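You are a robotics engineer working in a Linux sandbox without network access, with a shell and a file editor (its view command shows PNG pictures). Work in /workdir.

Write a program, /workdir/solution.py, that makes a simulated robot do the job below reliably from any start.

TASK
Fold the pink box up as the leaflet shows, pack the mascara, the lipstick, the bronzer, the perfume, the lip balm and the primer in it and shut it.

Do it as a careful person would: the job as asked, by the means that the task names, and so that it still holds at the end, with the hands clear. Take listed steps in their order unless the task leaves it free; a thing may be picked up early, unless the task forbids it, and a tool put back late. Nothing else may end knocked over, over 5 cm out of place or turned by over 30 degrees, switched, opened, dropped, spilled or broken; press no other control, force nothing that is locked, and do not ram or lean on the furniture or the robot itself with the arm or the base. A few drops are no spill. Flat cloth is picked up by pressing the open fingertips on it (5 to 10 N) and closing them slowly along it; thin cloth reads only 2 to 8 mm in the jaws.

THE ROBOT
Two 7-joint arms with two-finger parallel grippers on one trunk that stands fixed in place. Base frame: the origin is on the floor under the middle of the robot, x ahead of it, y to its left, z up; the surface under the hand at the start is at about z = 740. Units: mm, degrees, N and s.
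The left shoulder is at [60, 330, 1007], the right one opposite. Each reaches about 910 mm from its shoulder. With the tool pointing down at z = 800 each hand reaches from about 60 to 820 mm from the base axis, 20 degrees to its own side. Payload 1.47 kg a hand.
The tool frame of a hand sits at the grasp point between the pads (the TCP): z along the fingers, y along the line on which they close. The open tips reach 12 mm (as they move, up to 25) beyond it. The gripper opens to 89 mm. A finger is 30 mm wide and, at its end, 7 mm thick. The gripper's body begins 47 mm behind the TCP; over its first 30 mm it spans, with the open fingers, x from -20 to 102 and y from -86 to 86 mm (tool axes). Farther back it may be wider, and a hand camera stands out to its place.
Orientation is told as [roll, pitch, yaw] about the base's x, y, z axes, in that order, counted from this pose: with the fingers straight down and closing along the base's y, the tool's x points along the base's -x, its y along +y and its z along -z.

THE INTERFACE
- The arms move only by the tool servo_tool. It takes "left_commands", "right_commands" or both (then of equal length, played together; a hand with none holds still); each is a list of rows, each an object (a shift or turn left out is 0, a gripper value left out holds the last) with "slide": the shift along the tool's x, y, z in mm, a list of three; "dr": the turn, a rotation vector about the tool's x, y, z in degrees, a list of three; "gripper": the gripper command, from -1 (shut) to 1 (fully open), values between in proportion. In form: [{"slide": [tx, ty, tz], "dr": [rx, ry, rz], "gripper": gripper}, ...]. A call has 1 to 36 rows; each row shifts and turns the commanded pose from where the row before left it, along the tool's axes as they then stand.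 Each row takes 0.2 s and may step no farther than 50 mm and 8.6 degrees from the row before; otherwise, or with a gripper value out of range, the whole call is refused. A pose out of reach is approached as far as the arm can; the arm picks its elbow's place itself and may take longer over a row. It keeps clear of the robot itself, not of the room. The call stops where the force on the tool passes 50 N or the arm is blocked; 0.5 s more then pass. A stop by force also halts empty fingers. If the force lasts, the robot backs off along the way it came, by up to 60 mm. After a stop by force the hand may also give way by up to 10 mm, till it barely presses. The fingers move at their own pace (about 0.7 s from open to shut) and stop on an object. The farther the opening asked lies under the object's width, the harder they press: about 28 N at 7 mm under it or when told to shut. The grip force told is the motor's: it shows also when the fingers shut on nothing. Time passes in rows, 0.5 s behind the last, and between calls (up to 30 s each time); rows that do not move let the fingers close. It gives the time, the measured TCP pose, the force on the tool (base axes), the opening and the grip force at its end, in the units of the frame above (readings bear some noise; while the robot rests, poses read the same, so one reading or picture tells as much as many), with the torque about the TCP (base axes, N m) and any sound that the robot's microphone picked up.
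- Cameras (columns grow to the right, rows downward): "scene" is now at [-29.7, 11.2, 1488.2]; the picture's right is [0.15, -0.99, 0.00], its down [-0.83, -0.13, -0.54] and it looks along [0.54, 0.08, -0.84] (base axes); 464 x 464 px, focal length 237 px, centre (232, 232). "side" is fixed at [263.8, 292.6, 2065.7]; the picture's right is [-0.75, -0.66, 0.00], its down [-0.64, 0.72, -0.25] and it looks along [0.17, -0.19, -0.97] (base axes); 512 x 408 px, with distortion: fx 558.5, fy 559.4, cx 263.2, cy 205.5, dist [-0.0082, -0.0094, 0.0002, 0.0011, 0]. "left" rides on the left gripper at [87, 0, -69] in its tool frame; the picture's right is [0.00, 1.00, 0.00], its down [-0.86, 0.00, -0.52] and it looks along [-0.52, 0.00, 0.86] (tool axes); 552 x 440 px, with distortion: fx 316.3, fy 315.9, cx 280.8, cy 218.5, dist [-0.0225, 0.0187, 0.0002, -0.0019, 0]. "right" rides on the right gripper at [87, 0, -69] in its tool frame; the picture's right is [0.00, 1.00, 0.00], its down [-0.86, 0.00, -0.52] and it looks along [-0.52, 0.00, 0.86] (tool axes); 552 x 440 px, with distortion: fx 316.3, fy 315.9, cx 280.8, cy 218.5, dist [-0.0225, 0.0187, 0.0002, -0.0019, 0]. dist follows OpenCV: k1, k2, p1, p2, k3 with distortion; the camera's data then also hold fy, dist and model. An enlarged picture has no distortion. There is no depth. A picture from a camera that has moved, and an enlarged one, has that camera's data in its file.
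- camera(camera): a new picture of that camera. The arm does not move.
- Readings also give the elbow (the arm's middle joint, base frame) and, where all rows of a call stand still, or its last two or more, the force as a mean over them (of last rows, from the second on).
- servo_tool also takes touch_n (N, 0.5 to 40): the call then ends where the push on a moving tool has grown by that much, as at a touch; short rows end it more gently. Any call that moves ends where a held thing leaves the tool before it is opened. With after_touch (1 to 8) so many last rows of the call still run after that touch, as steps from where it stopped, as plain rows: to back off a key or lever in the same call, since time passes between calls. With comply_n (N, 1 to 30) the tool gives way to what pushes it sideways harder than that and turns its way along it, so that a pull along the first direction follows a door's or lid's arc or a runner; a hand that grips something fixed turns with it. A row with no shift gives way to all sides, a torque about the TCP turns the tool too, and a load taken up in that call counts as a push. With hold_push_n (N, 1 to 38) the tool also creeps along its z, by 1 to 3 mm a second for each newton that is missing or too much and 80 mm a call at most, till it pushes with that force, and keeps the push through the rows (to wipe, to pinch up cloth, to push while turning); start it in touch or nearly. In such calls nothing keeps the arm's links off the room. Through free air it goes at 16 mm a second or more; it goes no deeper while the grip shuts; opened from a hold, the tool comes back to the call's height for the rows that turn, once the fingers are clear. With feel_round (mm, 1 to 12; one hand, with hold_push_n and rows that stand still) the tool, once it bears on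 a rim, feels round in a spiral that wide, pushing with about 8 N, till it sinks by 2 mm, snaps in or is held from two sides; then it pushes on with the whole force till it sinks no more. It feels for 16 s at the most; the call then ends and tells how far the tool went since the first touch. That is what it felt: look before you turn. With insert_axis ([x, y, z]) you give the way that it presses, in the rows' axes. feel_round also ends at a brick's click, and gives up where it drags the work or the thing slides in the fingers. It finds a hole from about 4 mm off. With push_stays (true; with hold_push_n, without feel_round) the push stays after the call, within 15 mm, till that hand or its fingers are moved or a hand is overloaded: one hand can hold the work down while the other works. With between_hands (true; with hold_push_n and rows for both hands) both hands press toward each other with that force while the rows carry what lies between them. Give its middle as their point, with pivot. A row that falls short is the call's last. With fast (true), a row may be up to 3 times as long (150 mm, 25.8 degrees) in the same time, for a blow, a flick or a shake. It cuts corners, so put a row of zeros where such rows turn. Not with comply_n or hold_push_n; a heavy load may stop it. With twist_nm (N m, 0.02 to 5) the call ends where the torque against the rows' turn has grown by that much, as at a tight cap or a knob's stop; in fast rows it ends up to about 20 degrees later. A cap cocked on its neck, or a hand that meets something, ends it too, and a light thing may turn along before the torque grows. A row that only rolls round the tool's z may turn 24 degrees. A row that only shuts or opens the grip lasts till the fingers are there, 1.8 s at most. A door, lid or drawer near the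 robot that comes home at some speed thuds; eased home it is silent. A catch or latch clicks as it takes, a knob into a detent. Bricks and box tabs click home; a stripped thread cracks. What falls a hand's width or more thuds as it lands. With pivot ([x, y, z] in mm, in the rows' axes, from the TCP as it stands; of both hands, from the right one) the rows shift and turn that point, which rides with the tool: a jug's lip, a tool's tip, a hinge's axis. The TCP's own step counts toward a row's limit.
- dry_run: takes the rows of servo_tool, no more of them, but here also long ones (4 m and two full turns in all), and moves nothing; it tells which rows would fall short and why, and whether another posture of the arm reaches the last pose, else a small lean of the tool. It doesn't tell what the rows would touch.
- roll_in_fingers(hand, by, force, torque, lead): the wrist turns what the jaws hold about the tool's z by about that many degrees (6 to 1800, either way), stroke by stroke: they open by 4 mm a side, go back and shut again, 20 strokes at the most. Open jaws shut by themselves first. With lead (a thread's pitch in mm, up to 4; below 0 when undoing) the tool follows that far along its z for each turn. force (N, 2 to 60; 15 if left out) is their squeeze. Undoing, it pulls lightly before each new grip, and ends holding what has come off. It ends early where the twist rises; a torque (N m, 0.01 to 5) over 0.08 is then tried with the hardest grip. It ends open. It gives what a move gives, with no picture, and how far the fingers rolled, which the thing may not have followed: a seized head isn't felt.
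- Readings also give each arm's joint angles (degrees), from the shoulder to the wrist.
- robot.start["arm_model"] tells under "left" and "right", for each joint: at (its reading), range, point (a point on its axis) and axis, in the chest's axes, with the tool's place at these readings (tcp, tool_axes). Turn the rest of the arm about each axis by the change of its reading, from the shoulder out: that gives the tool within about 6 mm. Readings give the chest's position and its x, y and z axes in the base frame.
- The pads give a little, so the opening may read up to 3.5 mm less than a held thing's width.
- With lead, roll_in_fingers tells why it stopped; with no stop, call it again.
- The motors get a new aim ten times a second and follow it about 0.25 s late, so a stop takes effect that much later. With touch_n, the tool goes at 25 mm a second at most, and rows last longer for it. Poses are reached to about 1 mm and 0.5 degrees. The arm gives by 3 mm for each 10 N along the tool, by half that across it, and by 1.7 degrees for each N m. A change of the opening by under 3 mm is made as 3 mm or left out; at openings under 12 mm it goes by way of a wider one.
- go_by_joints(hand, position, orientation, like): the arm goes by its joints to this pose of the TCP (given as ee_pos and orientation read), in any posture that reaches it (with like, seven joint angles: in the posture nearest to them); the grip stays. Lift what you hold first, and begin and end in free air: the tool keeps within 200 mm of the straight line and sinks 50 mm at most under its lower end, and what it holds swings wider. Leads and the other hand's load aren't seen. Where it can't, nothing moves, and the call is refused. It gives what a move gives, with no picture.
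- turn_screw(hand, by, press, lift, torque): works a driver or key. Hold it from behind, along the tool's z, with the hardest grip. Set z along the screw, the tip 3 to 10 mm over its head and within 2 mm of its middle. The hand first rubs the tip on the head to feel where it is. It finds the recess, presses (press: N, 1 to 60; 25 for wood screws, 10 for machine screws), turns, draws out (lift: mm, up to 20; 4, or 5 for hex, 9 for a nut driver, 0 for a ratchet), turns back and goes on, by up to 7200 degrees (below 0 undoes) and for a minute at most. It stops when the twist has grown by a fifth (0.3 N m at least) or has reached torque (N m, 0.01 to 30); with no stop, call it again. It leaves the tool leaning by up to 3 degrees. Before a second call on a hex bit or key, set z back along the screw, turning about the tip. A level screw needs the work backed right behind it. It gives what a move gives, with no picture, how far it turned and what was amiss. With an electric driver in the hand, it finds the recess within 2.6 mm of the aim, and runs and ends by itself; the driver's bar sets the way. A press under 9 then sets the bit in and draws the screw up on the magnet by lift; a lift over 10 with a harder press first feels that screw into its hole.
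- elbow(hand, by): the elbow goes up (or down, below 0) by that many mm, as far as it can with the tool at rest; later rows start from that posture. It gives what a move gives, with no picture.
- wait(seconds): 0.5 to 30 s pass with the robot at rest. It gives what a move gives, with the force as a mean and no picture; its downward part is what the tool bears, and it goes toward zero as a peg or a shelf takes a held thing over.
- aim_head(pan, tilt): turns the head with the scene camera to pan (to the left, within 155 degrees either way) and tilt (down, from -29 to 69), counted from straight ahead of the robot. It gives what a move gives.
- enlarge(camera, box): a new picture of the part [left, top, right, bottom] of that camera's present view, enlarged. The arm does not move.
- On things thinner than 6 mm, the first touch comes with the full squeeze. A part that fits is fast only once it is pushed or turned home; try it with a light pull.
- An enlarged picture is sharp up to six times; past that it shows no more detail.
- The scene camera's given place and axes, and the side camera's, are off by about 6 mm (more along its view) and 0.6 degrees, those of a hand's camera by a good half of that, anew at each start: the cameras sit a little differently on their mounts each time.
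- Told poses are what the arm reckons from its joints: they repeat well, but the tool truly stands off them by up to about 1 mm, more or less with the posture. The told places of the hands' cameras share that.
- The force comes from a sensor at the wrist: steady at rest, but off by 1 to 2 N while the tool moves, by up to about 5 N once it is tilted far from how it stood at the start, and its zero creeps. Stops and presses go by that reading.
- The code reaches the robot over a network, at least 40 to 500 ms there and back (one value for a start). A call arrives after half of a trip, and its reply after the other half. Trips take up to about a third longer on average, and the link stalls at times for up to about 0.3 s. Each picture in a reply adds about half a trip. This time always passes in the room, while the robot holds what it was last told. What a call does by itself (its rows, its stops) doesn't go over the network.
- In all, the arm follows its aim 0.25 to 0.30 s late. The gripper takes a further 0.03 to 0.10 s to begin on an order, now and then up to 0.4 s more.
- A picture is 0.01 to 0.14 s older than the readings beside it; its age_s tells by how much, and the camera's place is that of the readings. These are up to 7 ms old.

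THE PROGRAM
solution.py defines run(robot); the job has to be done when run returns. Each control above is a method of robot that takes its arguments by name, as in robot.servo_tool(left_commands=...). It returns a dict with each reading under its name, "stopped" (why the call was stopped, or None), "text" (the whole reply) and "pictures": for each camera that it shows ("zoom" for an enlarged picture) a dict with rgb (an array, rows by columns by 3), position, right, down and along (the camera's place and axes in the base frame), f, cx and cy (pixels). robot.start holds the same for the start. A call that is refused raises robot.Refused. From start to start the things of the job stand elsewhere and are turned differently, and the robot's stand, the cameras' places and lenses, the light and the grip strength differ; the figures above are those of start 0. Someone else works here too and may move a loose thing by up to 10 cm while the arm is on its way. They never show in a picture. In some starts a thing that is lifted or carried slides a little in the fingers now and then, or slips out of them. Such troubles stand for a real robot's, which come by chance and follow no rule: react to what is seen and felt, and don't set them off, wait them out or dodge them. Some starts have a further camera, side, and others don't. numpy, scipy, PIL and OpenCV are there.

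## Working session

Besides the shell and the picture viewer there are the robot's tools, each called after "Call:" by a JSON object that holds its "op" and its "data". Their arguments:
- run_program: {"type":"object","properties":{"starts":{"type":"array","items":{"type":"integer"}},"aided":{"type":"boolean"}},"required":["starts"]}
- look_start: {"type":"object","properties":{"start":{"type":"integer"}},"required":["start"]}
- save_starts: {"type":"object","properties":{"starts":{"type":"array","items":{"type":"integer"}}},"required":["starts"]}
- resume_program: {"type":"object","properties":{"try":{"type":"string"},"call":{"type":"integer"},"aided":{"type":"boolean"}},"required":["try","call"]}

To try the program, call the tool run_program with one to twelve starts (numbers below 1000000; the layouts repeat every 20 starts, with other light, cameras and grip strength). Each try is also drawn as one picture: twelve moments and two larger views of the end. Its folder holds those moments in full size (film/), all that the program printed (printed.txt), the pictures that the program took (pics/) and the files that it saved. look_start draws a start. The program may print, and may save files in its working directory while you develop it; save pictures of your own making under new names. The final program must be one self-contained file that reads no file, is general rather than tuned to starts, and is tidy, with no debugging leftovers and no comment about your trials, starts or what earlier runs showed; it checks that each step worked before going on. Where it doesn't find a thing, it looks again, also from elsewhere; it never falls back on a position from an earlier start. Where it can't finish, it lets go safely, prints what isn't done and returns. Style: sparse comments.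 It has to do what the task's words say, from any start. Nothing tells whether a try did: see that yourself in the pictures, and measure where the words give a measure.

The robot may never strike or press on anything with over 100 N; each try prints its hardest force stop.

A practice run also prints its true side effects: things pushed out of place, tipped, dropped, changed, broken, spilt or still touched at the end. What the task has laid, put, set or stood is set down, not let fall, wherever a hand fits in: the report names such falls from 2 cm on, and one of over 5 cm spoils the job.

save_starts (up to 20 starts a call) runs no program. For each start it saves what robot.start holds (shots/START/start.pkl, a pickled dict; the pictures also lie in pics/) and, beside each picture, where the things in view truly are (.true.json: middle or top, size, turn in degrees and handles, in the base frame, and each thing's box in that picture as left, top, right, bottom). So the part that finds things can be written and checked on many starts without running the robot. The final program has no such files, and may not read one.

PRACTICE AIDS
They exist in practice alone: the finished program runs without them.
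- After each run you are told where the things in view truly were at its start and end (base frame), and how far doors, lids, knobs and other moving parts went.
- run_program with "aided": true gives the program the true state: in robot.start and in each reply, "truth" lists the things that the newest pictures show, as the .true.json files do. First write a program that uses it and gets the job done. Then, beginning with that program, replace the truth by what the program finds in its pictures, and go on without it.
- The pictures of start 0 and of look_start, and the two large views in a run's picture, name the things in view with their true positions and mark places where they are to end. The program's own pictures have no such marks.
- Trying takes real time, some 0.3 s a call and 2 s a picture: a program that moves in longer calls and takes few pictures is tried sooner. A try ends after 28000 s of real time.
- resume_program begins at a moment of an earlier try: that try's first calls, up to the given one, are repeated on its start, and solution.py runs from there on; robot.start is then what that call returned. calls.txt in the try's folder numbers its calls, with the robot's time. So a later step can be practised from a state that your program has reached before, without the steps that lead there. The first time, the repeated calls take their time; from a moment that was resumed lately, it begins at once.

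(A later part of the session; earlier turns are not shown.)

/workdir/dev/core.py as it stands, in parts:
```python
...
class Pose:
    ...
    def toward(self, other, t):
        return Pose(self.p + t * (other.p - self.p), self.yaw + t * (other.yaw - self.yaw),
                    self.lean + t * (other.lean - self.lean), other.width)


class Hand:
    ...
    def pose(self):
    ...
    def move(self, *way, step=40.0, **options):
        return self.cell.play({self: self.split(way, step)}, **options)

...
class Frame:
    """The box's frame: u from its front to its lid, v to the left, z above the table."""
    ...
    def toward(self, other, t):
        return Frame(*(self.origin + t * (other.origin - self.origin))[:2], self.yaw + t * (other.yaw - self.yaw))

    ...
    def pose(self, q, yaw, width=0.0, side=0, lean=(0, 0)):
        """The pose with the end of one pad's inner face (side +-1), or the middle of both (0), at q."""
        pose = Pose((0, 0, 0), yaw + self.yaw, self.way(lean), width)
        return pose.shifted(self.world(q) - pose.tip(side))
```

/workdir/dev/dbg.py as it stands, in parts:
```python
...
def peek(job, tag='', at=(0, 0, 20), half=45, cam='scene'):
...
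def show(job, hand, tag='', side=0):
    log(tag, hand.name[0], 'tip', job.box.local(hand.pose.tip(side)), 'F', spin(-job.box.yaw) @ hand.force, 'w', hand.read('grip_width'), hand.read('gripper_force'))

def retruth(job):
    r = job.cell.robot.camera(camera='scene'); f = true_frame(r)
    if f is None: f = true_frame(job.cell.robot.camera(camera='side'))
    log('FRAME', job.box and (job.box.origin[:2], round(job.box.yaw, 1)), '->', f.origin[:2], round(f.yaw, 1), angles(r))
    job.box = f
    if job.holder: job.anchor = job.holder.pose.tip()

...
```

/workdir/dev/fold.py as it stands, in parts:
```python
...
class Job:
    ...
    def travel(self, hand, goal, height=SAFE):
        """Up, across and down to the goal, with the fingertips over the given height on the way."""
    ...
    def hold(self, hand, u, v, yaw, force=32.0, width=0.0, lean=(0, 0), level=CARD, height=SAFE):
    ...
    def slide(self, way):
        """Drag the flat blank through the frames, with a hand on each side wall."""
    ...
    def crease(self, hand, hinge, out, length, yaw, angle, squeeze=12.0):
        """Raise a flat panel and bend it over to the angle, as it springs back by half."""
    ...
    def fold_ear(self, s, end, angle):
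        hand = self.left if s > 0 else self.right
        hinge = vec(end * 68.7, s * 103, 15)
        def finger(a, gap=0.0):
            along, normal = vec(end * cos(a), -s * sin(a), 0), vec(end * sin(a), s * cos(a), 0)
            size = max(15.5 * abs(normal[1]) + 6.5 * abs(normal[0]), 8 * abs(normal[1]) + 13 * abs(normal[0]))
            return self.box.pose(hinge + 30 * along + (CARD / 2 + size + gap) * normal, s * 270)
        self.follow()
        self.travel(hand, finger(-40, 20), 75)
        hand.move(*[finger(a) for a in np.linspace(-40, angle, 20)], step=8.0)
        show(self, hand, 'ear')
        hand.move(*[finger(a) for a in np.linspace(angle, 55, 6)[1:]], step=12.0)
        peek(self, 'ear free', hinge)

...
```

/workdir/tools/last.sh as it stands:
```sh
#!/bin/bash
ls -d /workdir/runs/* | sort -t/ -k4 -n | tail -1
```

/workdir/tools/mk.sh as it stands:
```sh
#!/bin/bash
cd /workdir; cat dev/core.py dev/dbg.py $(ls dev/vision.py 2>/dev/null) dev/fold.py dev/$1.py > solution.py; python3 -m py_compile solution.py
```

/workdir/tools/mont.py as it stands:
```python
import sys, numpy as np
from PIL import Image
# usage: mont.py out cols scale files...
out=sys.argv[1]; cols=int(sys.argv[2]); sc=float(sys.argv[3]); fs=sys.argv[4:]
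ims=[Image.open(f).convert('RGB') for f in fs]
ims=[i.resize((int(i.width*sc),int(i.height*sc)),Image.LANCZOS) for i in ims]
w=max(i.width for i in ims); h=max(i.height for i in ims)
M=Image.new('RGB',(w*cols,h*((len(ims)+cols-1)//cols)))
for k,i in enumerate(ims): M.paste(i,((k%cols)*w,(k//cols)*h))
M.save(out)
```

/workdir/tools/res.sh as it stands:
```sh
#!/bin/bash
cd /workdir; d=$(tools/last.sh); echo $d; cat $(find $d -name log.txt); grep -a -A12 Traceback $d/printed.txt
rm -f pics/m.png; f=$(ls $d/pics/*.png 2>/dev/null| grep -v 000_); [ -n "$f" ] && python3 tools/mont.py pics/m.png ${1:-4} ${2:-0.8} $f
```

Call:
{"op": "resume_program", "data": {"try": "030_start0", "call": 61, "aided": true}}

```text
start 0: the program crashed; ended at 171 s after 32 calls; force stops 0; side effects: sample box is still touched; picture: runs/031_start0/film.png
truly, at the start (base frame, mm): pink box middle [430.0, 180.0, 741.0], turned -91.0 degrees; mascara middle [505.0, -78.0, 757.0], turned -105.0 degrees; pink box inside top [431.0, 180.0, 743.0], turned -91.0 degrees; lipstick middle [582.0, -86.0, 758.0], turned -105.0 degrees; bronzer middle [425.0, -30.0, 757.0], turned -105.0 degrees; perfume middle [558.0, -177.0, 761.0], turned -105.0 degrees; lip balm middle [460.0, -163.0, 758.0], turned -105.0 degrees; primer middle [398.0, -122.0, 760.0], turned -105.0 degrees; pink box right side middle [428.0, 57.0, 741.0], turned to 0.0 degrees (shut 90.0, open 0.0); pink box back wall middle [523.0, 179.0, 741.0], turned to -0.0 degrees (shut 90.0, open 0.0); pink box right back ear middle [521.0, 56.0, 741.0], turned to 0.0 degrees (shut 90.0, open 0.0); pink box front wall middle [336.0, 181.0, 741.0], turned to -0.0 degrees (shut 90.0, open 0.0); pink box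 right front ear middle [333.0, 58.0, 741.0], turned to 0.0 degrees (shut 90.0, open 0.0); pink box wall top middle [311.0, 181.0, 741.0], turned to -0.0 degrees (shut 90.0, open 0.0); small work board middle [486.0, -104.0, 744.0], turned -105.0 degrees; pink box inner wall middle [287.0, 181.0, 741.0], turned to -0.0 degrees (shut 90.0, open 0.0)
truly, at the end (base frame, mm): pink box middle [459.0, 213.0, 741.0], turned -95.0 degrees; mascara middle [505.0, -78.0, 757.0], turned -105.0 degrees; pink box inside top [461.0, 213.0, 743.0], turned -95.0 degrees; lipstick middle [582.0, -86.0, 758.0], turned -105.0 degrees; bronzer middle [425.0, -30.0, 757.0], turned -105.0 degrees; perfume middle [558.0, -177.0, 761.0], turned -105.0 degrees; lip balm middle [460.0, -163.0, 758.0], turned -105.0 degrees; primer middle [398.0, -122.0, 760.0], turned -105.0 degrees; pink box left front ear middle [381.0, 302.0, 764.0], turned to 48.9 degrees (shut 90.0, open 0.0); pink box right back ear middle [528.0, 123.0, 767.0], turned to 69.5 degrees (shut 90.0, open 0.0); pink box back wall middle [552.0, 204.0, 742.0], turned to 0.0 degrees (shut 90.0, open 0.0); pink box right side middle [449.0, 107.0, 763.0], turned to 78.3 degrees (shut 90.0, open 0.0); pink box wall top middle [342.0, 224.0, 742.0], turned to -0.0 degrees (shut 90.0, open 0.0); pink box front wall middle [366.0, 222.0, 742.0], turned to 0.0 degrees (shut 90.0, open 0.0); pink box inner wall middle [317.0, 226.0, 742.0], turned to -0.0 degrees (shut 90.0, open 0.0); pink box left side middle [469.0, 315.0, 763.0], turned to 88.0 degrees (shut 90.0, open 0.0)
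truly, parts that move: pink box right side turns from 90 (shut) to 0 (open) degrees: 0 at the start, 0 to 154.9 on the way, 78.3 at the end; pink box back wall turns from 90 (shut) to 0 (open) degrees: -0 at the start, -0 to 0.1 on the way, 0 at the end; pink box right back ear turns from 90 (shut) to 0 (open) degrees: 0 at the start, -55.1 to 138.6 on the way, 69.5 at the end; pink box front wall turns from 90 (shut) to 0 (open) degrees: -0 at the start, -0 to -0 on the way, 0 at the end; pink box right front ear turns from 90 (shut) to 0 (open) degrees: 0 at the start, -55.2 to 136.7 on the way, 68 at the end; pink box wall top turns from 90 (shut) to 0 (open) degrees: -0 at the start, -0 to -0 on the way, -0 at the end; pink box inner wall turns from 90 (shut) to 0 (open) degrees: -0 at the start, -0 to -0 on the way, -0 at the end; pink box left side turns from 90 (shut) to 0 (open) degrees: 0 at the start, 0 to 161.3 on the way, 88 at the end
Traceback (most recent call last):
  File "solution.py", line 436, in run
    job.hold(R, 52, -40, -270, height=30); retruth(job)
    ~~~~~~~~^^^^^^^^^^^^^^^^^^^^^^^^^^^^^
  File "solution.py", line 293, in hold
    self.travel(hand, self.box.pose((u, v, level + 7), yaw, width, lean=lean), height)
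    ~~~~~~~~~~~^^^^^^^^^^^^^^^^^^^^^^^^^^^^^^^^^^^^^^^^^^^^^^^^^^^^^^^^^^^^^^^^^^^^^^^
  File "solution.py", line 287, in travel
    raise Failed(f"the {hand.name} hand came down on something")
<run_path>.Failed: the right hand came down on something
```

```bash
cd /workdir; tools/res.sh 4 0.7; tail -3 $(tools/last.sh)/calls.txt
```

```text
/workdir/runs/031_start0
RESUME yaws 269.90000000000003 -270.8
ear r tip [-56.5 -70.1  15.8] F [-0.9  0.6 -0.2] w 0.0 23.7
SEE ear free t=116 fwall=0 innerwall=-0 Lbear=-38 Lfear=-38 Lside=87 Rfear=68 Rside=80 walltop=-0 [([453.0, 214.0, 741.0], -90.0, 0)]
ear r tip [ 56.6 -69.9  14.3] F [0.9 0.5 0.1] w 0.0 23.0
SEE ear free t=128 bwall=0 fwall=0 Lbear=-38 Lfear=-38 Lside=87 Rbear=70 Rlidwing=0 Rside=78 [([453.0, 214.0, 741.0], -90.0, 0)]
hold r tip [ -0.1 -69.6   2.4] F [-5.9 -7.2 30.7] w 0.0 21.8
FRAME (array([454.9, 216. ]), 0.0) -> [451. 214.] 0.4 bwall=0 fwall=0 innerwall=-0 Lfear=-38 Rbear=70 Rfear=68 Rside=78 walltop=-0
ear l tip [57.7 70.4 15.1] F [ 1.  -0.3  0.6] w 0.0 22.3
SEE ear free t=154 bwall=0 fwall=0 Lbear=71 Llidwing=0 Lside=82 Rbear=70 Rfear=68 Rside=78 [([451.0, 215.0, 741.0], -90.0, 0)]
ear l tip [-61.5  70.6  14. ] F [-9.   1.4  2.7] w 0.0 22.8
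SEE ear free t=166 bwall=0 fwall=0 innerwall=-0 Lfear=49 Rbear=70 Rfear=68 Rside=78 walltop=-0 [([464.0, 216.0, 741.0], -95.0, 0)]
Traceback (most recent call last):
  File "solution.py", line 436, in run
    job.hold(R, 52, -40, -270, height=30); retruth(job)
    ~~~~~~~~^^^^^^^^^^^^^^^^^^^^^^^^^^^^^
  File "solution.py", line 293, in hold
    self.travel(hand, self.box.pose((u, v, level + 7), yaw, width, lean=lean), height)
    ~~~~~~~~~~~^^^^^^^^^^^^^^^^^^^^^^^^^^^^^^^^^^^^^^^^^^^^^^^^^^^^^^^^^^^^^^^^^^^^^^^
  File "solution.py", line 287, in travel
    raise Failed(f"the {hand.name} hand came down on something")
91 167.9 s servo_tool
92 170.0 s servo_tool
93 171.5 s servo_tool
```

View /workdir/pics/m.png

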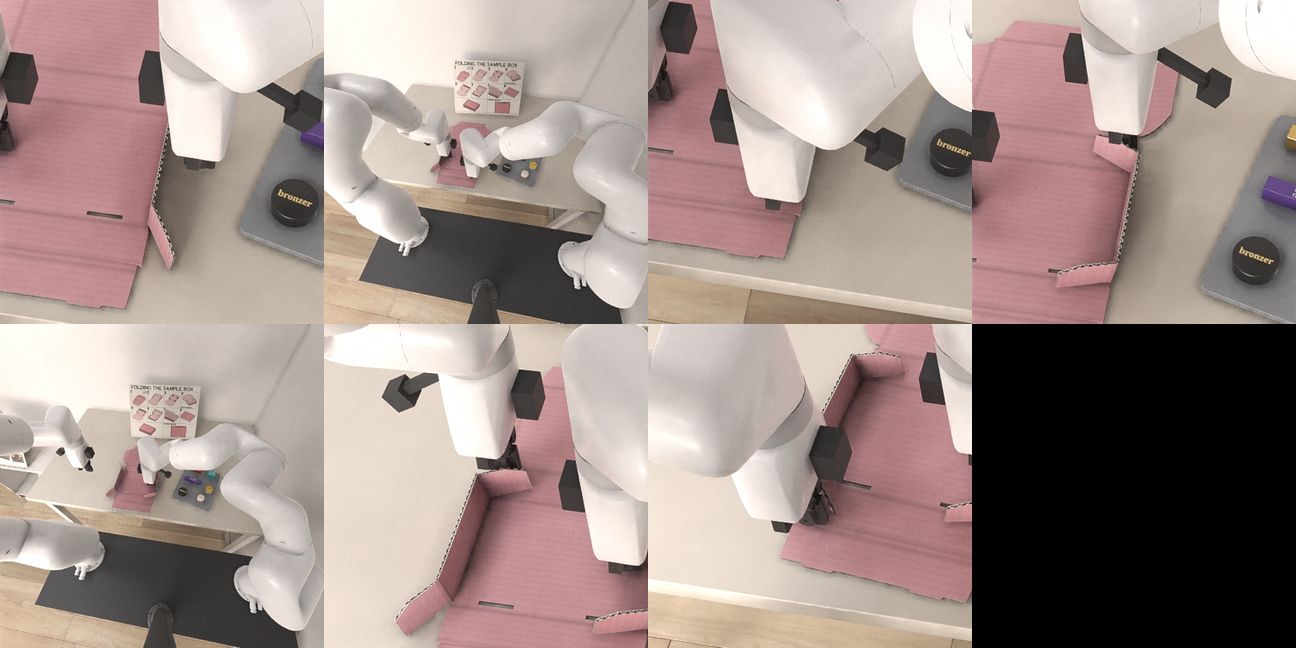

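```bash
cd /workdir; python3 - <<'EOF'
import json,glob,pickle,numpy as np
for s in range(20):
    T={}
    for f in glob.glob(f'shots/{s}/pics/*.true.json'):
        d=json.load(open(f))
        L=d if isinstance(d,list) else d.get('things',d)
        for t in L: T[t['name']]=t
    b=T.get('pink box'); w=T.get('small work board')
    st=pickle.load(open(f'shots/{s}/start.pkl','rb'))
    print(s, b['centre'], b['yaw']+90, w and (w['centre'], w['yaw'], w['size']), list(st['pictures']), st['chest position'])
EOF
```

```text
0 [430.0, 180.0, 741.0] -1.0 ([486.0, -104.0, 744.0], -105.0, [200.0, 250.0, 8.0]) ['scene', 'right', 'left', 'side'] [-0.0, 0.1, 1007.2]
1 [435.0, 164.0, 741.0] -2.0 ([484.0, -91.0, 744.0], -90.0, [200.0, 250.0, 8.0]) ['scene', 'right', 'left', 'side'] [-0.1, 0.1, 1007.3]
2 [483.0, 103.0, 741.0] -3.0 ([544.0, -150.0, 744.0], -87.0, [200.0, 250.0, 8.0]) ['scene', 'right', 'left', 'side'] [-0.1, 0.1, 1007.2]
3 [484.0, 175.0, 741.0] 10.0 None ['scene', 'right', 'left', 'side'] [0.2, 0.3, 1006.9]
4 [521.0, 93.0, 741.0] -17.0 None ['scene', 'right', 'left', 'side'] [0.0, -0.1, 1006.8]
5 [494.0, 175.0, 741.0] 17.0 ([496.0, -136.0, 744.0], 124.0, [200.0, 250.0, 8.0]) ['scene', 'right', 'left', 'side'] [0.0, -0.2, 1007.0]
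6 [509.0, 135.0, 741.0] -9.0 ([511.0, -176.0, 744.0], 170.0, [200.0, 250.0, 8.0]) ['scene', 'right', 'left', 'side'] [0.0, 0.1, 1006.9]
7 [481.0, 167.0, 741.0] -2.0 ([433.0, -77.0, 744.0], -92.0, [200.0, 250.0, 8.0]) ['scene', 'right', 'left', 'side'] [0.1, 0.0, 1007.0]
8 [489.0, 184.0, 741.0] 15.0 ([454.0, -132.0, 744.0], -98.0, [200.0, 250.0, 8.0]) ['scene', 'right', 'left', 'side'] [0.2, -0.0, 1006.9]
9 [542.0, 125.0, 741.0] -12.0 ([487.0, -149.0, 744.0], 93.0, [200.0, 250.0, 8.0]) ['scene', 'right', 'left', 'side'] [-0.1, 0.1, 1007.1]
10 [473.0, 173.0, 741.0] -10.0 None ['scene', 'right', 'left', 'side'] [-0.0, -0.1, 1007.0]
11 [528.0, 175.0, 741.0] -14.0 ([536.0, -113.0, 744.0], -109.0, [200.0, 250.0, 8.0]) ['scene', 'right', 'left', 'side'] [0.1, -0.1, 1007.0]
12 [556.0, 193.0, 741.0] 1.0 ([546.0, -127.0, 744.0], -149.0, [200.0, 250.0, 8.0]) ['scene', 'right', 'left', 'side'] [-0.1, 0.0, 1006.9]
13 [443.0, 120.0, 741.0] -2.0 None ['scene', 'right', 'left', 'side'] [0.0, -0.1, 1006.9]
14 [494.0, 153.0, 741.0] 26.0 None ['scene', 'right', 'left', 'side'] [-0.1, 0.1, 1006.9]
15 [480.0, 175.0, 741.0] 3.0 ([479.0, -105.0, 744.0], -175.0, [200.0, 250.0, 8.0]) ['scene', 'right', 'left', 'side'] [-0.0, 0.0, 1007.0]
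16 [431.0, 193.0, 741.0] -11.0 None ['scene', 'right', 'left', 'side'] [-0.0, -0.1, 1007.0]
17 [495.0, 188.0, 741.0] -16.0 ([459.0, -123.0, 744.0], -108.0, [200.0, 250.0, 8.0]) ['scene', 'right', 'left', 'side'] [-0.0, -0.0, 1007.0]
18 [549.0, 172.0, 741.0] -19.0 ([547.0, -129.0, 744.0], -108.0, [200.0, 250.0, 8.0]) ['scene', 'right', 'left', 'side'] [-0.0, -0.0, 1007.0]
19 [455.0, 162.0, 741.0] 32.0 ([503.0, -135.0, 744.0], 9.0, [200.0, 250.0, 8.0]) ['scene', 'right', 'left', 'side'] [-0.0, -0.0, 1006.9]
```

View /workdir/pics/top.png

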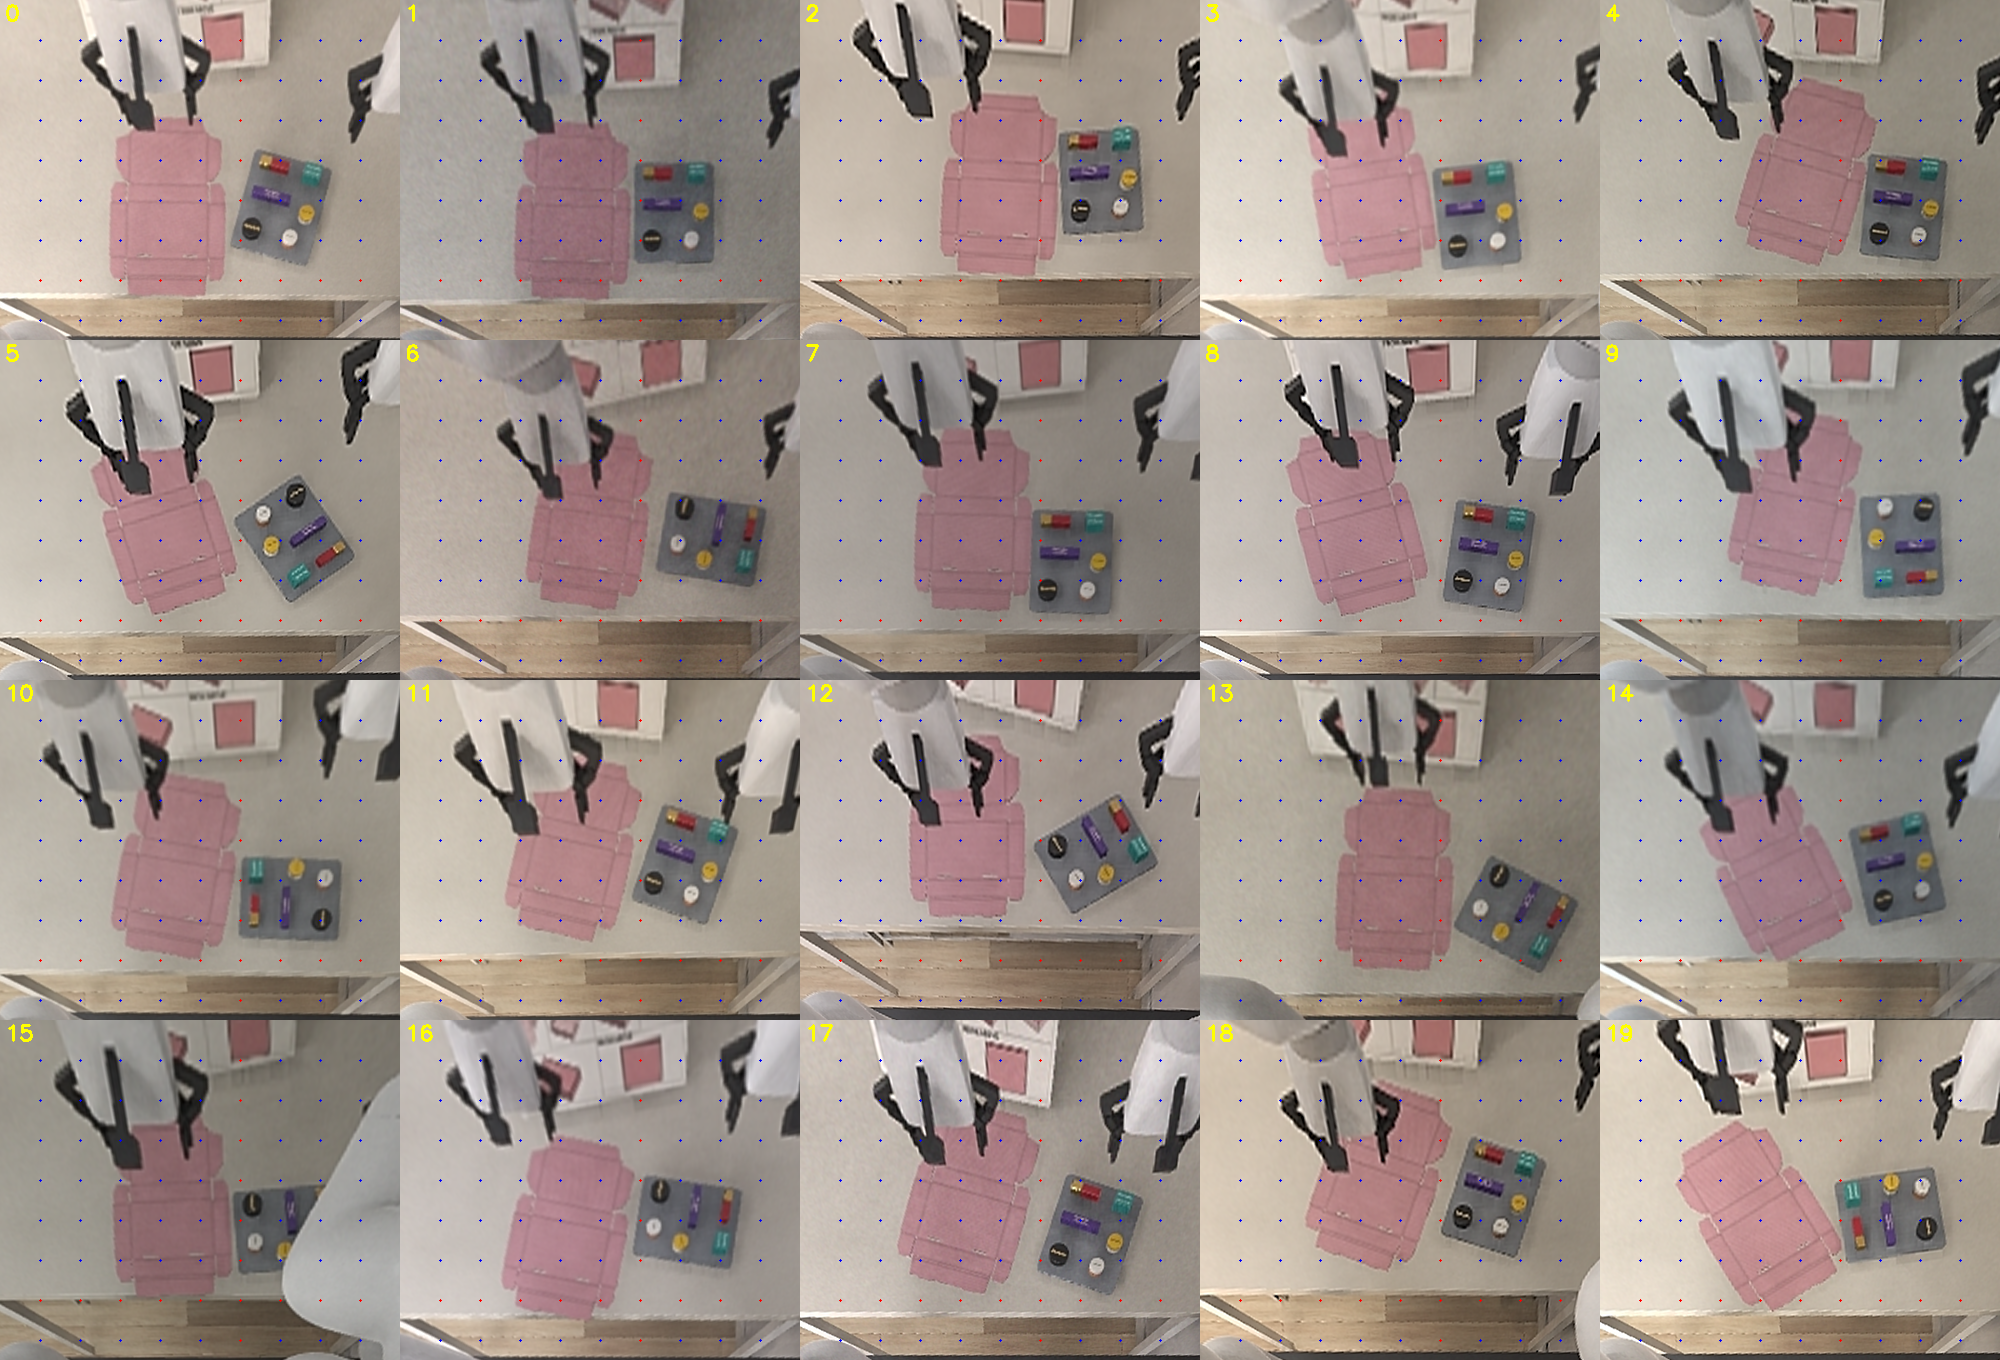

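```bash
cd /workdir; cat > dev/e4.py <<'EOF'

def run(robot):
    job = Job(robot); retruth(job)
    L, R = job.left, job.right
    b = job.box
    x = max(450, b.origin[0] - 85)
    job.slide([Frame(b.origin[0], max(b.origin[1], 200) , b.yaw).toward(b, 0.3), Frame(x, 220, 0)])
    job.travel(L, job.box.pose((0, 190, 130), 270, 0))
    retruth(job)
    job.hold(R, 0, -70, -270); retruth(job)
    job.crease(L, (0, 101), (0, 1), 43.0, 270, 150)
    job.fold_ear(1, 1, 140); job.fold_ear(1, -1, 140)
    job.travel(L, job.box.pose((0, 150, 22), 270, 0), 75)
    for v in (120, 115, 110):
        L.move(job.box.pose((0, v, 22), 270, 0), step=4); show(job, L); peek(job, 'pushed %d' % v, (0, 100, 10))
        L.move(job.box.pose((0, 150, 22), 270, 0), step=8); peek(job, 'free', (0, 100, 10))
EOF
sed -i 's/finger(-40, 20)/finger(-10, 22)/; s/np.linspace(-40, angle, 20)/np.linspace(-10, angle, 17)/' dev/fold.py
tools/mk.sh e4
```

```text
(no output)
```

Call:
{"op": "run_program", "data": {"starts": [19,12,4], "aided": true}}

```text
start 19: the program ran to its end; ended at 108 s after 55 calls; force stops 0; side effects: sample box is still touched; picture: runs/032_start19/film.png
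truly, at the start (base frame, mm): pink box middle [455.0, 162.0, 741.0], turned -58.0 degrees; mascara middle [472.0, -128.0, 757.0], turned 9.0 degrees; pink box inside top [456.0, 163.0, 743.0], turned -58.0 degrees; lipstick middle [447.0, -55.0, 758.0], turned 9.0 degrees; bronzer middle [460.0, -221.0, 757.0], turned 9.0 degrees; perfume middle [540.0, -40.0, 761.0], turned 9.0 degrees; lip balm middle [568.0, -134.0, 758.0], turned 9.0 degrees; primer middle [555.0, -207.0, 760.0], turned 9.0 degrees; small work board middle [503.0, -135.0, 744.0], turned 9.0 degrees; pink box front wall middle [376.0, 113.0, 741.0], turned to -0.0 degrees (shut 90.0, open 0.0); pink box wall top middle [354.0, 100.0, 741.0], turned to -0.0 degrees (shut 90.0, open 0.0); pink box right side middle [520.0, 58.0, 741.0], turned to 0.0 degrees (shut 90.0, open 0.0); pink box right front ear middle [438.0, 8.0, 741.0], turned to -0.0 degrees (shut 90.0, open 0.0); pink box inner wall middle [334.0, 88.0, 741.0], turned to 0.0 degrees (shut 90.0, open 0.0); pink box back wall middle [534.0, 211.0, 741.0], turned to -0.0 degrees (shut 90.0, open 0.0); pink box left side middle [390.0, 267.0, 741.0], turned to 0.0 degrees (shut 90.0, open 0.0)
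truly, at the end (base frame, mm): pink box middle [459.0, 218.0, 741.0], turned -84.0 degrees; mascara middle [472.0, -128.0, 757.0], turned 9.0 degrees; pink box inside top [460.0, 218.0, 743.0], turned -84.0 degrees; lipstick middle [447.0, -55.0, 758.0], turned 9.0 degrees; bronzer middle [460.0, -221.0, 757.0], turned 9.0 degrees; perfume middle [540.0, -40.0, 761.0], turned 9.0 degrees; lip balm middle [568.0, -134.0, 758.0], turned 9.0 degrees; primer middle [555.0, -207.0, 760.0], turned 9.0 degrees; pink box left side middle [448.0, 325.0, 762.0], turned to 72.4 degrees (shut 90.0, open 0.0); pink box right side middle [471.0, 95.0, 742.0], turned to 0.0 degrees (shut 90.0, open 0.0); pink box left back ear middle [527.0, 312.0, 769.0], turned to 67.3 degrees (shut 90.0, open 0.0); pink box left front ear middle [372.0, 294.0, 770.0], turned to 67.5 degrees (shut 90.0, open 0.0); pink box right back ear middle [563.0, 105.0, 742.0], turned to 0.1 degrees (shut 90.0, open 0.0); pink box right front ear middle [376.0, 86.0, 742.0], turned to 0.1 degrees (shut 90.0, open 0.0); pink box front wall middle [366.0, 209.0, 742.0], turned to -0.0 degrees (shut 90.0, open 0.0); pink box back wall middle [551.0, 227.0, 741.0], turned to 0.0 degrees (shut 90.0, open 0.0)
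truly, parts that move: pink box front wall turns from 90 (shut) to 0 (open) degrees: -0 at the start, -0 to -0 on the way, -0 at the end; pink box wall top turns from 90 (shut) to 0 (open) degrees: -0 at the start, -0 to -0 on the way, -0 at the end; pink box right side turns from 90 (shut) to 0 (open) degrees: 0 at the start, 0 to 0 on the way, 0 at the end; pink box right front ear turns from 90 (shut) to 0 (open) degrees: -0 at the start, -0 to 0.1 on the way, 0.1 at the end; pink box inner wall turns from 90 (shut) to 0 (open) degrees: 0 at the start, 0 to 0 on the way, -0 at the end; pink box back wall turns from 90 (shut) to 0 (open) degrees: -0 at the start, -0 to -0 on the way, 0 at the end; pink box left side turns from 90 (shut) to 0 (open) degrees: 0 at the start, 0 to 139.9 on the way, 72.4 at the end; pink box left back ear turns from 90 (shut) to 0 (open) degrees: 0 at the start, -9.8 to 133.6 on the way, 67.3 at the end

start 12: the program ran to its end; ended at 117 s after 56 calls; force stops 0; side effects: sample box is still touched; picture: runs/032_start12/film.png
truly, at the start (base frame, mm): pink box middle [556.0, 193.0, 741.0], turned -89.0 degrees; mascara middle [578.0, -122.0, 757.0], turned -149.0 degrees; pink box inside top [558.0, 193.0, 743.0], turned -89.0 degrees; lipstick middle [627.0, -182.0, 758.0], turned -149.0 degrees; bronzer middle [555.0, -31.0, 757.0], turned -149.0 degrees; perfume middle [546.0, -229.0, 761.0], turned -149.0 degrees; lip balm middle [486.0, -151.0, 758.0], turned -149.0 degrees; primer middle [471.0, -79.0, 760.0], turned -149.0 degrees; pink box wall top middle [438.0, 191.0, 741.0], turned to -0.0 degrees (shut 90.0, open 0.0); pink box inner wall middle [414.0, 191.0, 741.0], turned to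 0.0 degrees (shut 90.0, open 0.0); pink box front wall middle [463.0, 192.0, 741.0], turned to -0.0 degrees (shut 90.0, open 0.0); pink box right front ear middle [463.0, 69.0, 741.0], turned to -0.0 degrees (shut 90.0, open 0.0); pink box right side middle [558.0, 70.0, 741.0], turned to 0.0 degrees (shut 90.0, open 0.0); pink box left front ear middle [459.0, 315.0, 741.0], turned to -0.0 degrees (shut 90.0, open 0.0); pink box left side middle [555.0, 316.0, 741.0], turned to 0.0 degrees (shut 90.0, open 0.0); small work board middle [546.0, -127.0, 744.0], turned -149.0 degrees
truly, at the end (base frame, mm): pink box middle [488.0, 223.0, 741.0], turned -89.0 degrees; mascara middle [578.0, -122.0, 757.0], turned -149.0 degrees; pink box inside top [490.0, 223.0, 743.0], turned -89.0 degrees; lipstick middle [627.0, -182.0, 758.0], turned -149.0 degrees; bronzer middle [555.0, -31.0, 757.0], turned -149.0 degrees; perfume middle [546.0, -229.0, 761.0], turned -149.0 degrees; lip balm middle [486.0, -151.0, 758.0], turned -149.0 degrees; primer middle [471.0, -79.0, 760.0], turned -149.0 degrees; pink box left side middle [486.0, 330.0, 762.0], turned to 73.7 degrees (shut 90.0, open 0.0); pink box right side middle [490.0, 99.0, 742.0], turned to 0.0 degrees (shut 90.0, open 0.0); pink box left back ear middle [564.0, 310.0, 768.0], turned to 67.7 degrees (shut 90.0, open 0.0); pink box left front ear middle [409.0, 305.0, 769.0], turned to 68.8 degrees (shut 90.0, open 0.0); pink box right back ear middle [583.0, 101.0, 742.0], turned to 0.1 degrees (shut 90.0, open 0.0); pink box right front ear middle [395.0, 98.0, 742.0], turned to 0.0 degrees (shut 90.0, open 0.0); pink box back wall middle [581.0, 224.0, 741.0], turned to 0.0 degrees (shut 90.0, open 0.0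); pink box front wall middle [395.0, 221.0, 742.0], turned to -0.0 degrees (shut 90.0, open 0.0)
truly, parts that move: pink box wall top turns from 90 (shut) to 0 (open) degrees: -0 at the start, -0 to -0 on the way, -0 at the end; pink box inner wall turns from 90 (shut) to 0 (open) degrees: 0 at the start, 0 to 0 on the way, -0 at the end; pink box front wall turns from 90 (shut) to 0 (open) degrees: -0 at the start, -0 to -0 on the way, -0 at the end; pink box right front ear turns from 90 (shut) to 0 (open) degrees: -0 at the start, -0 to -0 on the way, 0 at the end; pink box right side turns from 90 (shut) to 0 (open) degrees: 0 at the start, 0 to 0 on the way, 0 at the end; pink box left front ear turns from 90 (shut) to 0 (open) degrees: -0 at the start, -11 to 135.1 on the way, 68.8 at the end; pink box left side turns from 90 (shut) to 0 (open) degrees: 0 at the start, 0 to 140.2 on the way, 73.7 at the end; pink box left back ear turns from 90 (shut) to 0 (open) degrees: 0 at the start, -11 to 133.3 on the way, 67.7 at the end

start 4: the program ran to its end; ended at 131 s after 57 calls; force stops 0; side effects: sample box is still touched; picture: runs/032_start4/film.png
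truly, at the start (base frame, mm): pink box middle [521.0, 93.0, 741.0], turned -107.0 degrees; mascara middle [497.0, -135.0, 757.0], turned -95.0 degrees; pink box inside top [523.0, 93.0, 743.0], turned -107.0 degrees; lipstick middle [573.0, -130.0, 758.0], turned -95.0 degrees; bronzer middle [409.0, -101.0, 757.0], turned -95.0 degrees; perfume middle [565.0, -224.0, 761.0], turned -95.0 degrees; lip balm middle [466.0, -227.0, 758.0], turned -95.0 degrees; primer middle [398.0, -196.0, 760.0], turned -95.0 degrees; pink box front wall middle [432.0, 121.0, 741.0], turned to -0.0 degrees (shut 90.0, open 0.0); pink box wall top middle [409.0, 128.0, 741.0], turned to -0.0 degrees (shut 90.0, open 0.0); pink box inner wall middle [385.0, 135.0, 741.0], turned to 0.0 degrees (shut 90.0, open 0.0); pink box left front ear middle [466.0, 239.0, 741.0], turned to -0.0 degrees (shut 90.0, open 0.0); pink box left side middle [558.0, 211.0, 741.0], turned to 0.0 degrees (shut 90.0, open 0.0); pink box right front ear middle [394.0, 4.0, 741.0], turned to -0.0 degrees (shut 90.0, open 0.0); pink box right side middle [485.0, -24.0, 741.0], turned to 0.0 degrees (shut 90.0, open 0.0); pink box back wall middle [611.0, 66.0, 741.0], turned to -0.0 degrees (shut 90.0, open 0.0)
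truly, at the end (base frame, mm): pink box middle [465.0, 215.0, 741.0], turned -94.0 degrees; mascara middle [497.0, -135.0, 757.0], turned -95.0 degrees; pink box inside top [467.0, 215.0, 743.0], turned -94.0 degrees; lipstick middle [573.0, -130.0, 758.0], turned -95.0 degrees; bronzer middle [409.0, -101.0, 757.0], turned -95.0 degrees; perfume middle [565.0, -224.0, 761.0], turned -95.0 degrees; lip balm middle [466.0, -227.0, 758.0], turned -95.0 degrees; primer middle [398.0, -196.0, 760.0], turned -95.0 degrees; pink box left side middle [472.0, 322.0, 762.0], turned to 75.1 degrees (shut 90.0, open 0.0); pink box right side middle [457.0, 92.0, 742.0], turned to 0.0 degrees (shut 90.0, open 0.0); pink box left back ear middle [547.0, 295.0, 768.0], turned to 68.7 degrees (shut 90.0, open 0.0); pink box left front ear middle [392.0, 302.0, 769.0], turned to 69.2 degrees (shut 90.0, open 0.0); pink box right back ear middle [550.0, 86.0, 742.0], turned to 0.1 degrees (shut 90.0, open 0.0); pink box right front ear middle [362.0, 98.0, 742.0], turned to 0.1 degrees (shut 90.0, open 0.0); pink box back wall middle [558.0, 209.0, 741.0], turned to 0.0 degrees (shut 90.0, open 0.0); pink box front wall middle [372.0, 221.0, 742.0], turned to -0.0 degrees (shut 90.0, open 0.0)
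truly, parts that move: pink box front wall turns from 90 (shut) to 0 (open) degrees: -0 at the start, -0 to -0 on the way, -0 at the end; pink box wall top turns from 90 (shut) to 0 (open) degrees: -0 at the start, -0 to -0 on the way, -0 at the end; pink box inner wall turns from 90 (shut) to 0 (open) degrees: 0 at the start, 0 to 0 on the way, -0 at the end; pink box left front ear turns from 90 (shut) to 0 (open) degrees: -0 at the start, -12.9 to 135.4 on the way, 69.2 at the end; pink box left side turns from 90 (shut) to 0 (open) degrees: 0 at the start, 0 to 141 on the way, 75.1 at the end; pink box right front ear turns from 90 (shut) to 0 (open) degrees: -0 at the start, -0 to 0.1 on the way, 0.1 at the end; pink box right side turns from 90 (shut) to 0 (open) degrees: 0 at the start, 0 to 0 on the way, 0 at the end; pink box back wall turns from 90 (shut) to 0 (open) degrees: -0 at the start, -0 to -0 on the way, 0 at the end
```

```bash
cd /workdir; for d in $(ls -d runs/* | tail -3); do echo $d; cat $(find $d -name log.txt); grep -a -A12 Traceback $d/printed.txt; done
```

```text
runs/032_start12
FRAME None -> [556. 193.] 0.7 fwall=-0 innerwall=0 Lfear=-0 Lside=0 Rfear=-0 Rside=0 walltop=-0
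slid l tip [-78.1 148.2   2.8] F [ 4.  -0.3  8.9] w 0.0 22.0
slid r tip [-83.3 -91.4   3.3] F [ 1.6 -1.9  6.6] w 0.0 21.8
FRAME (array([471., 220.]), 0.0) -> [484. 219.] 0.7 bwall=-0 fwall=0 innerwall=-0 Lside=-0 Rbear=0 Rfear=0 Rside=-0 walltop=0
hold r tip [  0.9 -70.    3. ] F [-7.2 -7.7 30.3] w 0.0 21.8
FRAME (array([486. , 221.4]), 0.7) -> [486. 221.] 0.7 bwall=0 fwall=0 innerwall=-0 Lside=0 Rbear=0 Rfear=0 Rside=0 walltop=0
table l tip [  0.9 165.8  -0.1] F [-0.4  0.2  3.3] w 0.0 22.6
edge l tip [ -0.1 159.7   0.2] F [ 0.6 14.5  1.9] w 0.0 22.4
felt 0.21254630397166352
lifted l tip [  0.2 144.7  33.2] F [-2.3 12.5  8. ] w 0.0 21.9
over l tip [ 1.  93.5 22.6] F [-1.5 11.3  5.6] w 0.0 21.7
SEE over t=68 bwall=0 fwall=0 Lbear=-11 Lfear=-11 Lside=140 Rbear=0 Rfear=0 Rside=0 [([487.0, 221.0, 741.0], -89.0, 0)]
SEE free t=71 bwall=0 fwall=0 Lbear=-1 Lfear=-1 Lside=73 Rbear=0 Rfear=0 Rside=0 [([487.0, 221.0, 741.0], -89.0, 0)]
ear l tip [56.6 69.7 15.5] F [ 0.9 -0.   0. ] w 0.0 23.0
SEE ear free t=83 bwall=0 fwall=0 Lbear=68 Llidwing=0 Lside=70 Rbear=0 Rfear=0 Rside=0 [([487.0, 222.0, 741.0], -89.0, 0)]
ear l tip [-57.2  71.5  15.3] F [-1.  -0.3  0.2] w 0.0 22.6
SEE ear free t=96 fwall=0 innerwall=-0 Lfear=69 Lside=70 Rbear=0 Rfear=0 Rside=0 walltop=-0 [([488.0, 222.0, 741.0], -89.0, 0)]
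 l tip [  0.4 119.3  21.3] F [-0.1  1.1  0.5] w 0.0 22.0
SEE pushed 120 t=104 bwall=0 fwall=0 Lbear=68 Lfear=69 Lside=90 Rbear=0 Rfear=0 Rside=0 [([488.0, 223.0, 741.0], -89.0, 0)]
SEE free t=106 bwall=0 fwall=0 Lbear=68 Lfear=69 Lside=74 Rbear=0 Rfear=0 Rside=0 [([488.0, 223.0, 741.0], -89.0, 0)]
 l tip [  0.5 118.3  22.2] F [-1.2  8.2  2.2] w 0.0 21.9
SEE pushed 115 t=109 bwall=0 fwall=-0 Lbear=68 Lfear=69 Lside=92 Rbear=0 Rfear=0 Rside=0 [([488.0, 223.0, 741.0], -89.0, 0)]
SEE free t=111 bwall=0 fwall=-0 Lbear=68 Lfear=69 Lside=74 Rbear=0 Rfear=0 Rside=0 [([488.0, 223.0, 741.0], -89.0, 0)]
 l tip [  0.5 118.1  22.2] F [-0.7 15.6  2.5] w 0.0 21.9
SEE pushed 110 t=114 bwall=0 fwall=-0 Lbear=68 Lfear=69 Lside=92 Rbear=0 Rfear=0 Rside=0 [([488.0, 223.0, 741.0], -89.0, 0)]
SEE free t=117 bwall=0 fwall=-0 Lbear=68 Lfear=69 Lside=74 Rbear=0 Rfear=0 Rside=0 [([488.0, 223.0, 741.0], -89.0, 0)]
runs/032_start19
FRAME None -> [455. 162.] 32.0 bwall=-0 fwall=-0 innerwall=0 Lside=0 Rfear=-0 Rside=0 walltop=-0
slid l tip [ 89.7 153.1   2.5] F [-4.9  0.2 12.8] w 0.0 21.8
slid r tip [-35.4 -51.1   3.1] F [ 1.3 -2.3  6.8] w 0.0 22.1
FRAME (array([450., 220.]), 0.0) -> [455. 216.] 5.8 bwall=-0 fwall=0 innerwall=-0 Lside=-0 Rbear=0 Rfear=0 Rside=0 walltop=-0
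hold r tip [  0.9 -69.9   2.9] F [-6.3 -4.5 29.8] w 0.0 22.3
FRAME (array([456.6, 217.9]), 5.8) -> [457. 218.] 5.8 bwall=0 fwall=0 innerwall=-0 Lside=0 Rbear=0 Rfear=0 Rside=0 walltop=-0
table l tip [ -0.6 165.4   0. ] F [-2.1  0.5  4.3] w 0.0 22.6
edge l tip [ -0.  159.2   0. ] F [-0.5 14.3  2.5] w 0.0 22.1
felt -0.3371473076284417
lifted l tip [  0.2 145.4  32. ] F [-2.1 11.9  5.9] w 0.0 22.2
over l tip [-0.5 92.6 22.7] F [-0.8 12.6  5. ] w 0.0 21.9
SEE over t=62 bwall=0 fwall=0 Lbear=-10 Lfear=-10 Lside=140 Rbear=0 Rfear=0 Rside=0 [([457.0, 217.0, 741.0], -84.0, 0)]
SEE free t=65 bwall=0 fwall=0 Lbear=-1 Lfear=-1 Lside=72 Rbear=0 Rfear=0 Rside=0 [([457.0, 217.0, 741.0], -84.0, 0)]
ear l tip [57.1 70.2 15.3] F [ 0.9 -0.3 -0.2] w 0.0 22.5
SEE ear free t=77 bwall=0 fwall=0 Lbear=67 Llidwing=0 Lside=70 Rbear=0 Rfear=0 Rside=0 [([458.0, 218.0, 741.0], -84.0, 0)]
ear l tip [-56.2  69.8  14.8] F [-1.  0.  0.] w 0.0 22.7
SEE ear free t=90 fwall=0 innerwall=-0 Lfear=68 Lside=69 Rbear=0 Rfear=0 Rside=0 walltop=-0 [([458.0, 218.0, 741.0], -84.0, 0)]
 l tip [  0.5 119.2  22.4] F [ 0.1  1.  -0.4] w 0.0 22.1
SEE pushed 120 t=97 bwall=0 fwall=0 Lbear=67 Lfear=68 Lside=88 Rbear=0 Rfear=0 Rside=0 [([458.0, 218.0, 741.0], -84.0, 0)]
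SEE free t=99 bwall=0 fwall=0 Lbear=67 Lfear=68 Lside=72 Rbear=0 Rfear=0 Rside=0 [([458.0, 218.0, 741.0], -84.0, 0)]
 l tip [  0.  117.3  22.5] F [-1.1  6.5  0.4] w 0.0 22.0
SEE pushed 115 t=101 bwall=0 fwall=-0 Lbear=67 Lfear=68 Lside=92 Rbear=0 Rfear=0 Rside=0 [([458.0, 218.0, 741.0], -84.0, 0)]
SEE free t=103 bwall=0 fwall=-0 Lbear=67 Lfear=68 Lside=72 Rbear=0 Rfear=0 Rside=0 [([458.0, 218.0, 741.0], -84.0, 0)]
 l tip [  0.8 117.   22.5] F [-1.5 15.4  3. ] w 0.0 22.9
SEE pushed 110 t=106 bwall=0 fwall=-0 Lbear=67 Lfear=68 Lside=92 Rbear=0 Rfear=0 Rside=0 [([458.0, 218.0, 741.0], -84.0, 0)]
SEE free t=108 bwall=0 fwall=-0 Lbear=67 Lfear=68 Lside=72 Rbear=0 Rfear=0 Rside=0 [([459.0, 218.0, 741.0], -84.0, 0)]
runs/032_start4
FRAME None -> [521.  93.] -16.9 bwall=-0 fwall=-0 innerwall=0 Lfear=-0 Lside=0 Rfear=-0 Rside=0 walltop=-0
slid l tip [-135.2  216.3    2.8] F [ 3.4 -0.4  8.2] w 0.0 21.8
slid r tip [-67.4 -13.3   2.3] F [ 2.  -1.7  7.5] w 0.0 22.0
FRAME (array([450., 220.]), 0.0) -> [462. 212.] -4.0 bwall=-0 fwall=0 Lfear=0 Lside=-0 Rbear=0 Rfear=0 Rside=-0 walltop=-0
hold r tip [  0.6 -69.9   1.6] F [-4.8 -7.5 30.3] w 0.0 22.1
FRAME (array([463.3, 213.4]), -4.0) -> [463. 213.] -4.0 bwall=0 fwall=0 innerwall=-0 Lside=0 Rbear=0 Rfear=0 Rside=0 walltop=-0
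table l tip [  0.3 165.3   0. ] F [-0.8 -0.3  2.5] w 0.0 19.0
edge l tip [ -0.2 159.3   0.1] F [ 0.2 14.3  1.1] w 0.0 22.3
felt -0.16888836702324284
lifted l tip [  0.3 145.7  32.2] F [-2.1 12.1  6.5] w 0.0 21.8
over l tip [ 1.1 92.7 23.2] F [-1.5 11.9  4.6] w 0.0 22.0
SEE over t=75 bwall=0 fwall=0 Lbear=-13 Lfear=-13 Lside=141 Rbear=0 Rfear=0 Rside=0 [([464.0, 214.0, 741.0], -94.0, 0)]
SEE free t=79 bwall=0 fwall=0 Lbear=-2 Lfear=-2 Lside=75 Rbear=0 Rfear=0 Rside=0 [([464.0, 214.0, 741.0], -94.0, 0)]
ear l tip [57.2 70.6 14.6] F [ 0.9 -0.1  0.4] w 0.0 18.8
SEE ear free t=92 bwall=0 fwall=0 Lbear=69 Llidwing=0 Lside=72 Rbear=0 Rfear=0 Rside=0 [([464.0, 214.0, 741.0], -94.0, 0)]
ear l tip [-56.7  70.3  14.6] F [-0.9 -0.1  0.2] w 0.0 18.3
SEE ear free t=107 fwall=0 innerwall=-0 Lfear=69 Lside=72 Rbear=0 Rfear=0 Rside=0 walltop=-0 [([465.0, 215.0, 741.0], -94.0, 0)]
 l tip [  0.  120.3  21.8] F [0.3 0.8 0.1] w 0.0 21.6
SEE pushed 120 t=115 bwall=0 fwall=0 Lbear=69 Lfear=69 Lside=88 Rbear=0 Rfear=0 Rside=0 [([465.0, 215.0, 741.0], -94.0, 0)]
SEE free t=118 bwall=0 fwall=0 Lbear=69 Lfear=69 Lside=75 Rbear=0 Rfear=0 Rside=0 [([465.0, 215.0, 741.0], -94.0, 0)]
 l tip [  0.7 118.   21.9] F [-0.1  4.9  1.2] w 0.0 21.7
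SEE pushed 115 t=121 bwall=0 fwall=-0 Lbear=69 Lfear=69 Lside=92 Rbear=0 Rfear=0 Rside=0 [([465.0, 215.0, 741.0], -94.0, 0)]
SEE free t=124 bwall=0 fwall=-0 Lbear=69 Lfear=69 Lside=75 Rbear=0 Rfear=0 Rside=0 [([465.0, 215.0, 741.0], -94.0, 0)]
 l tip [  0.6 118.1  21.8] F [-0.4 13.8  1.9] w 0.0 22.0
SEE pushed 110 t=128 bwall=0 fwall=-0 Lbear=69 Lfear=69 Lside=92 Rbear=0 Rfear=0 Rside=0 [([465.0, 215.0, 741.0], -94.0, 0)]
SEE free t=130 bwall=0 fwall=-0 Lbear=69 Lfear=69 Lside=75 Rbear=0 Rfear=0 Rside=0 [([465.0, 215.0, 741.0], -94.0, 0)]
```

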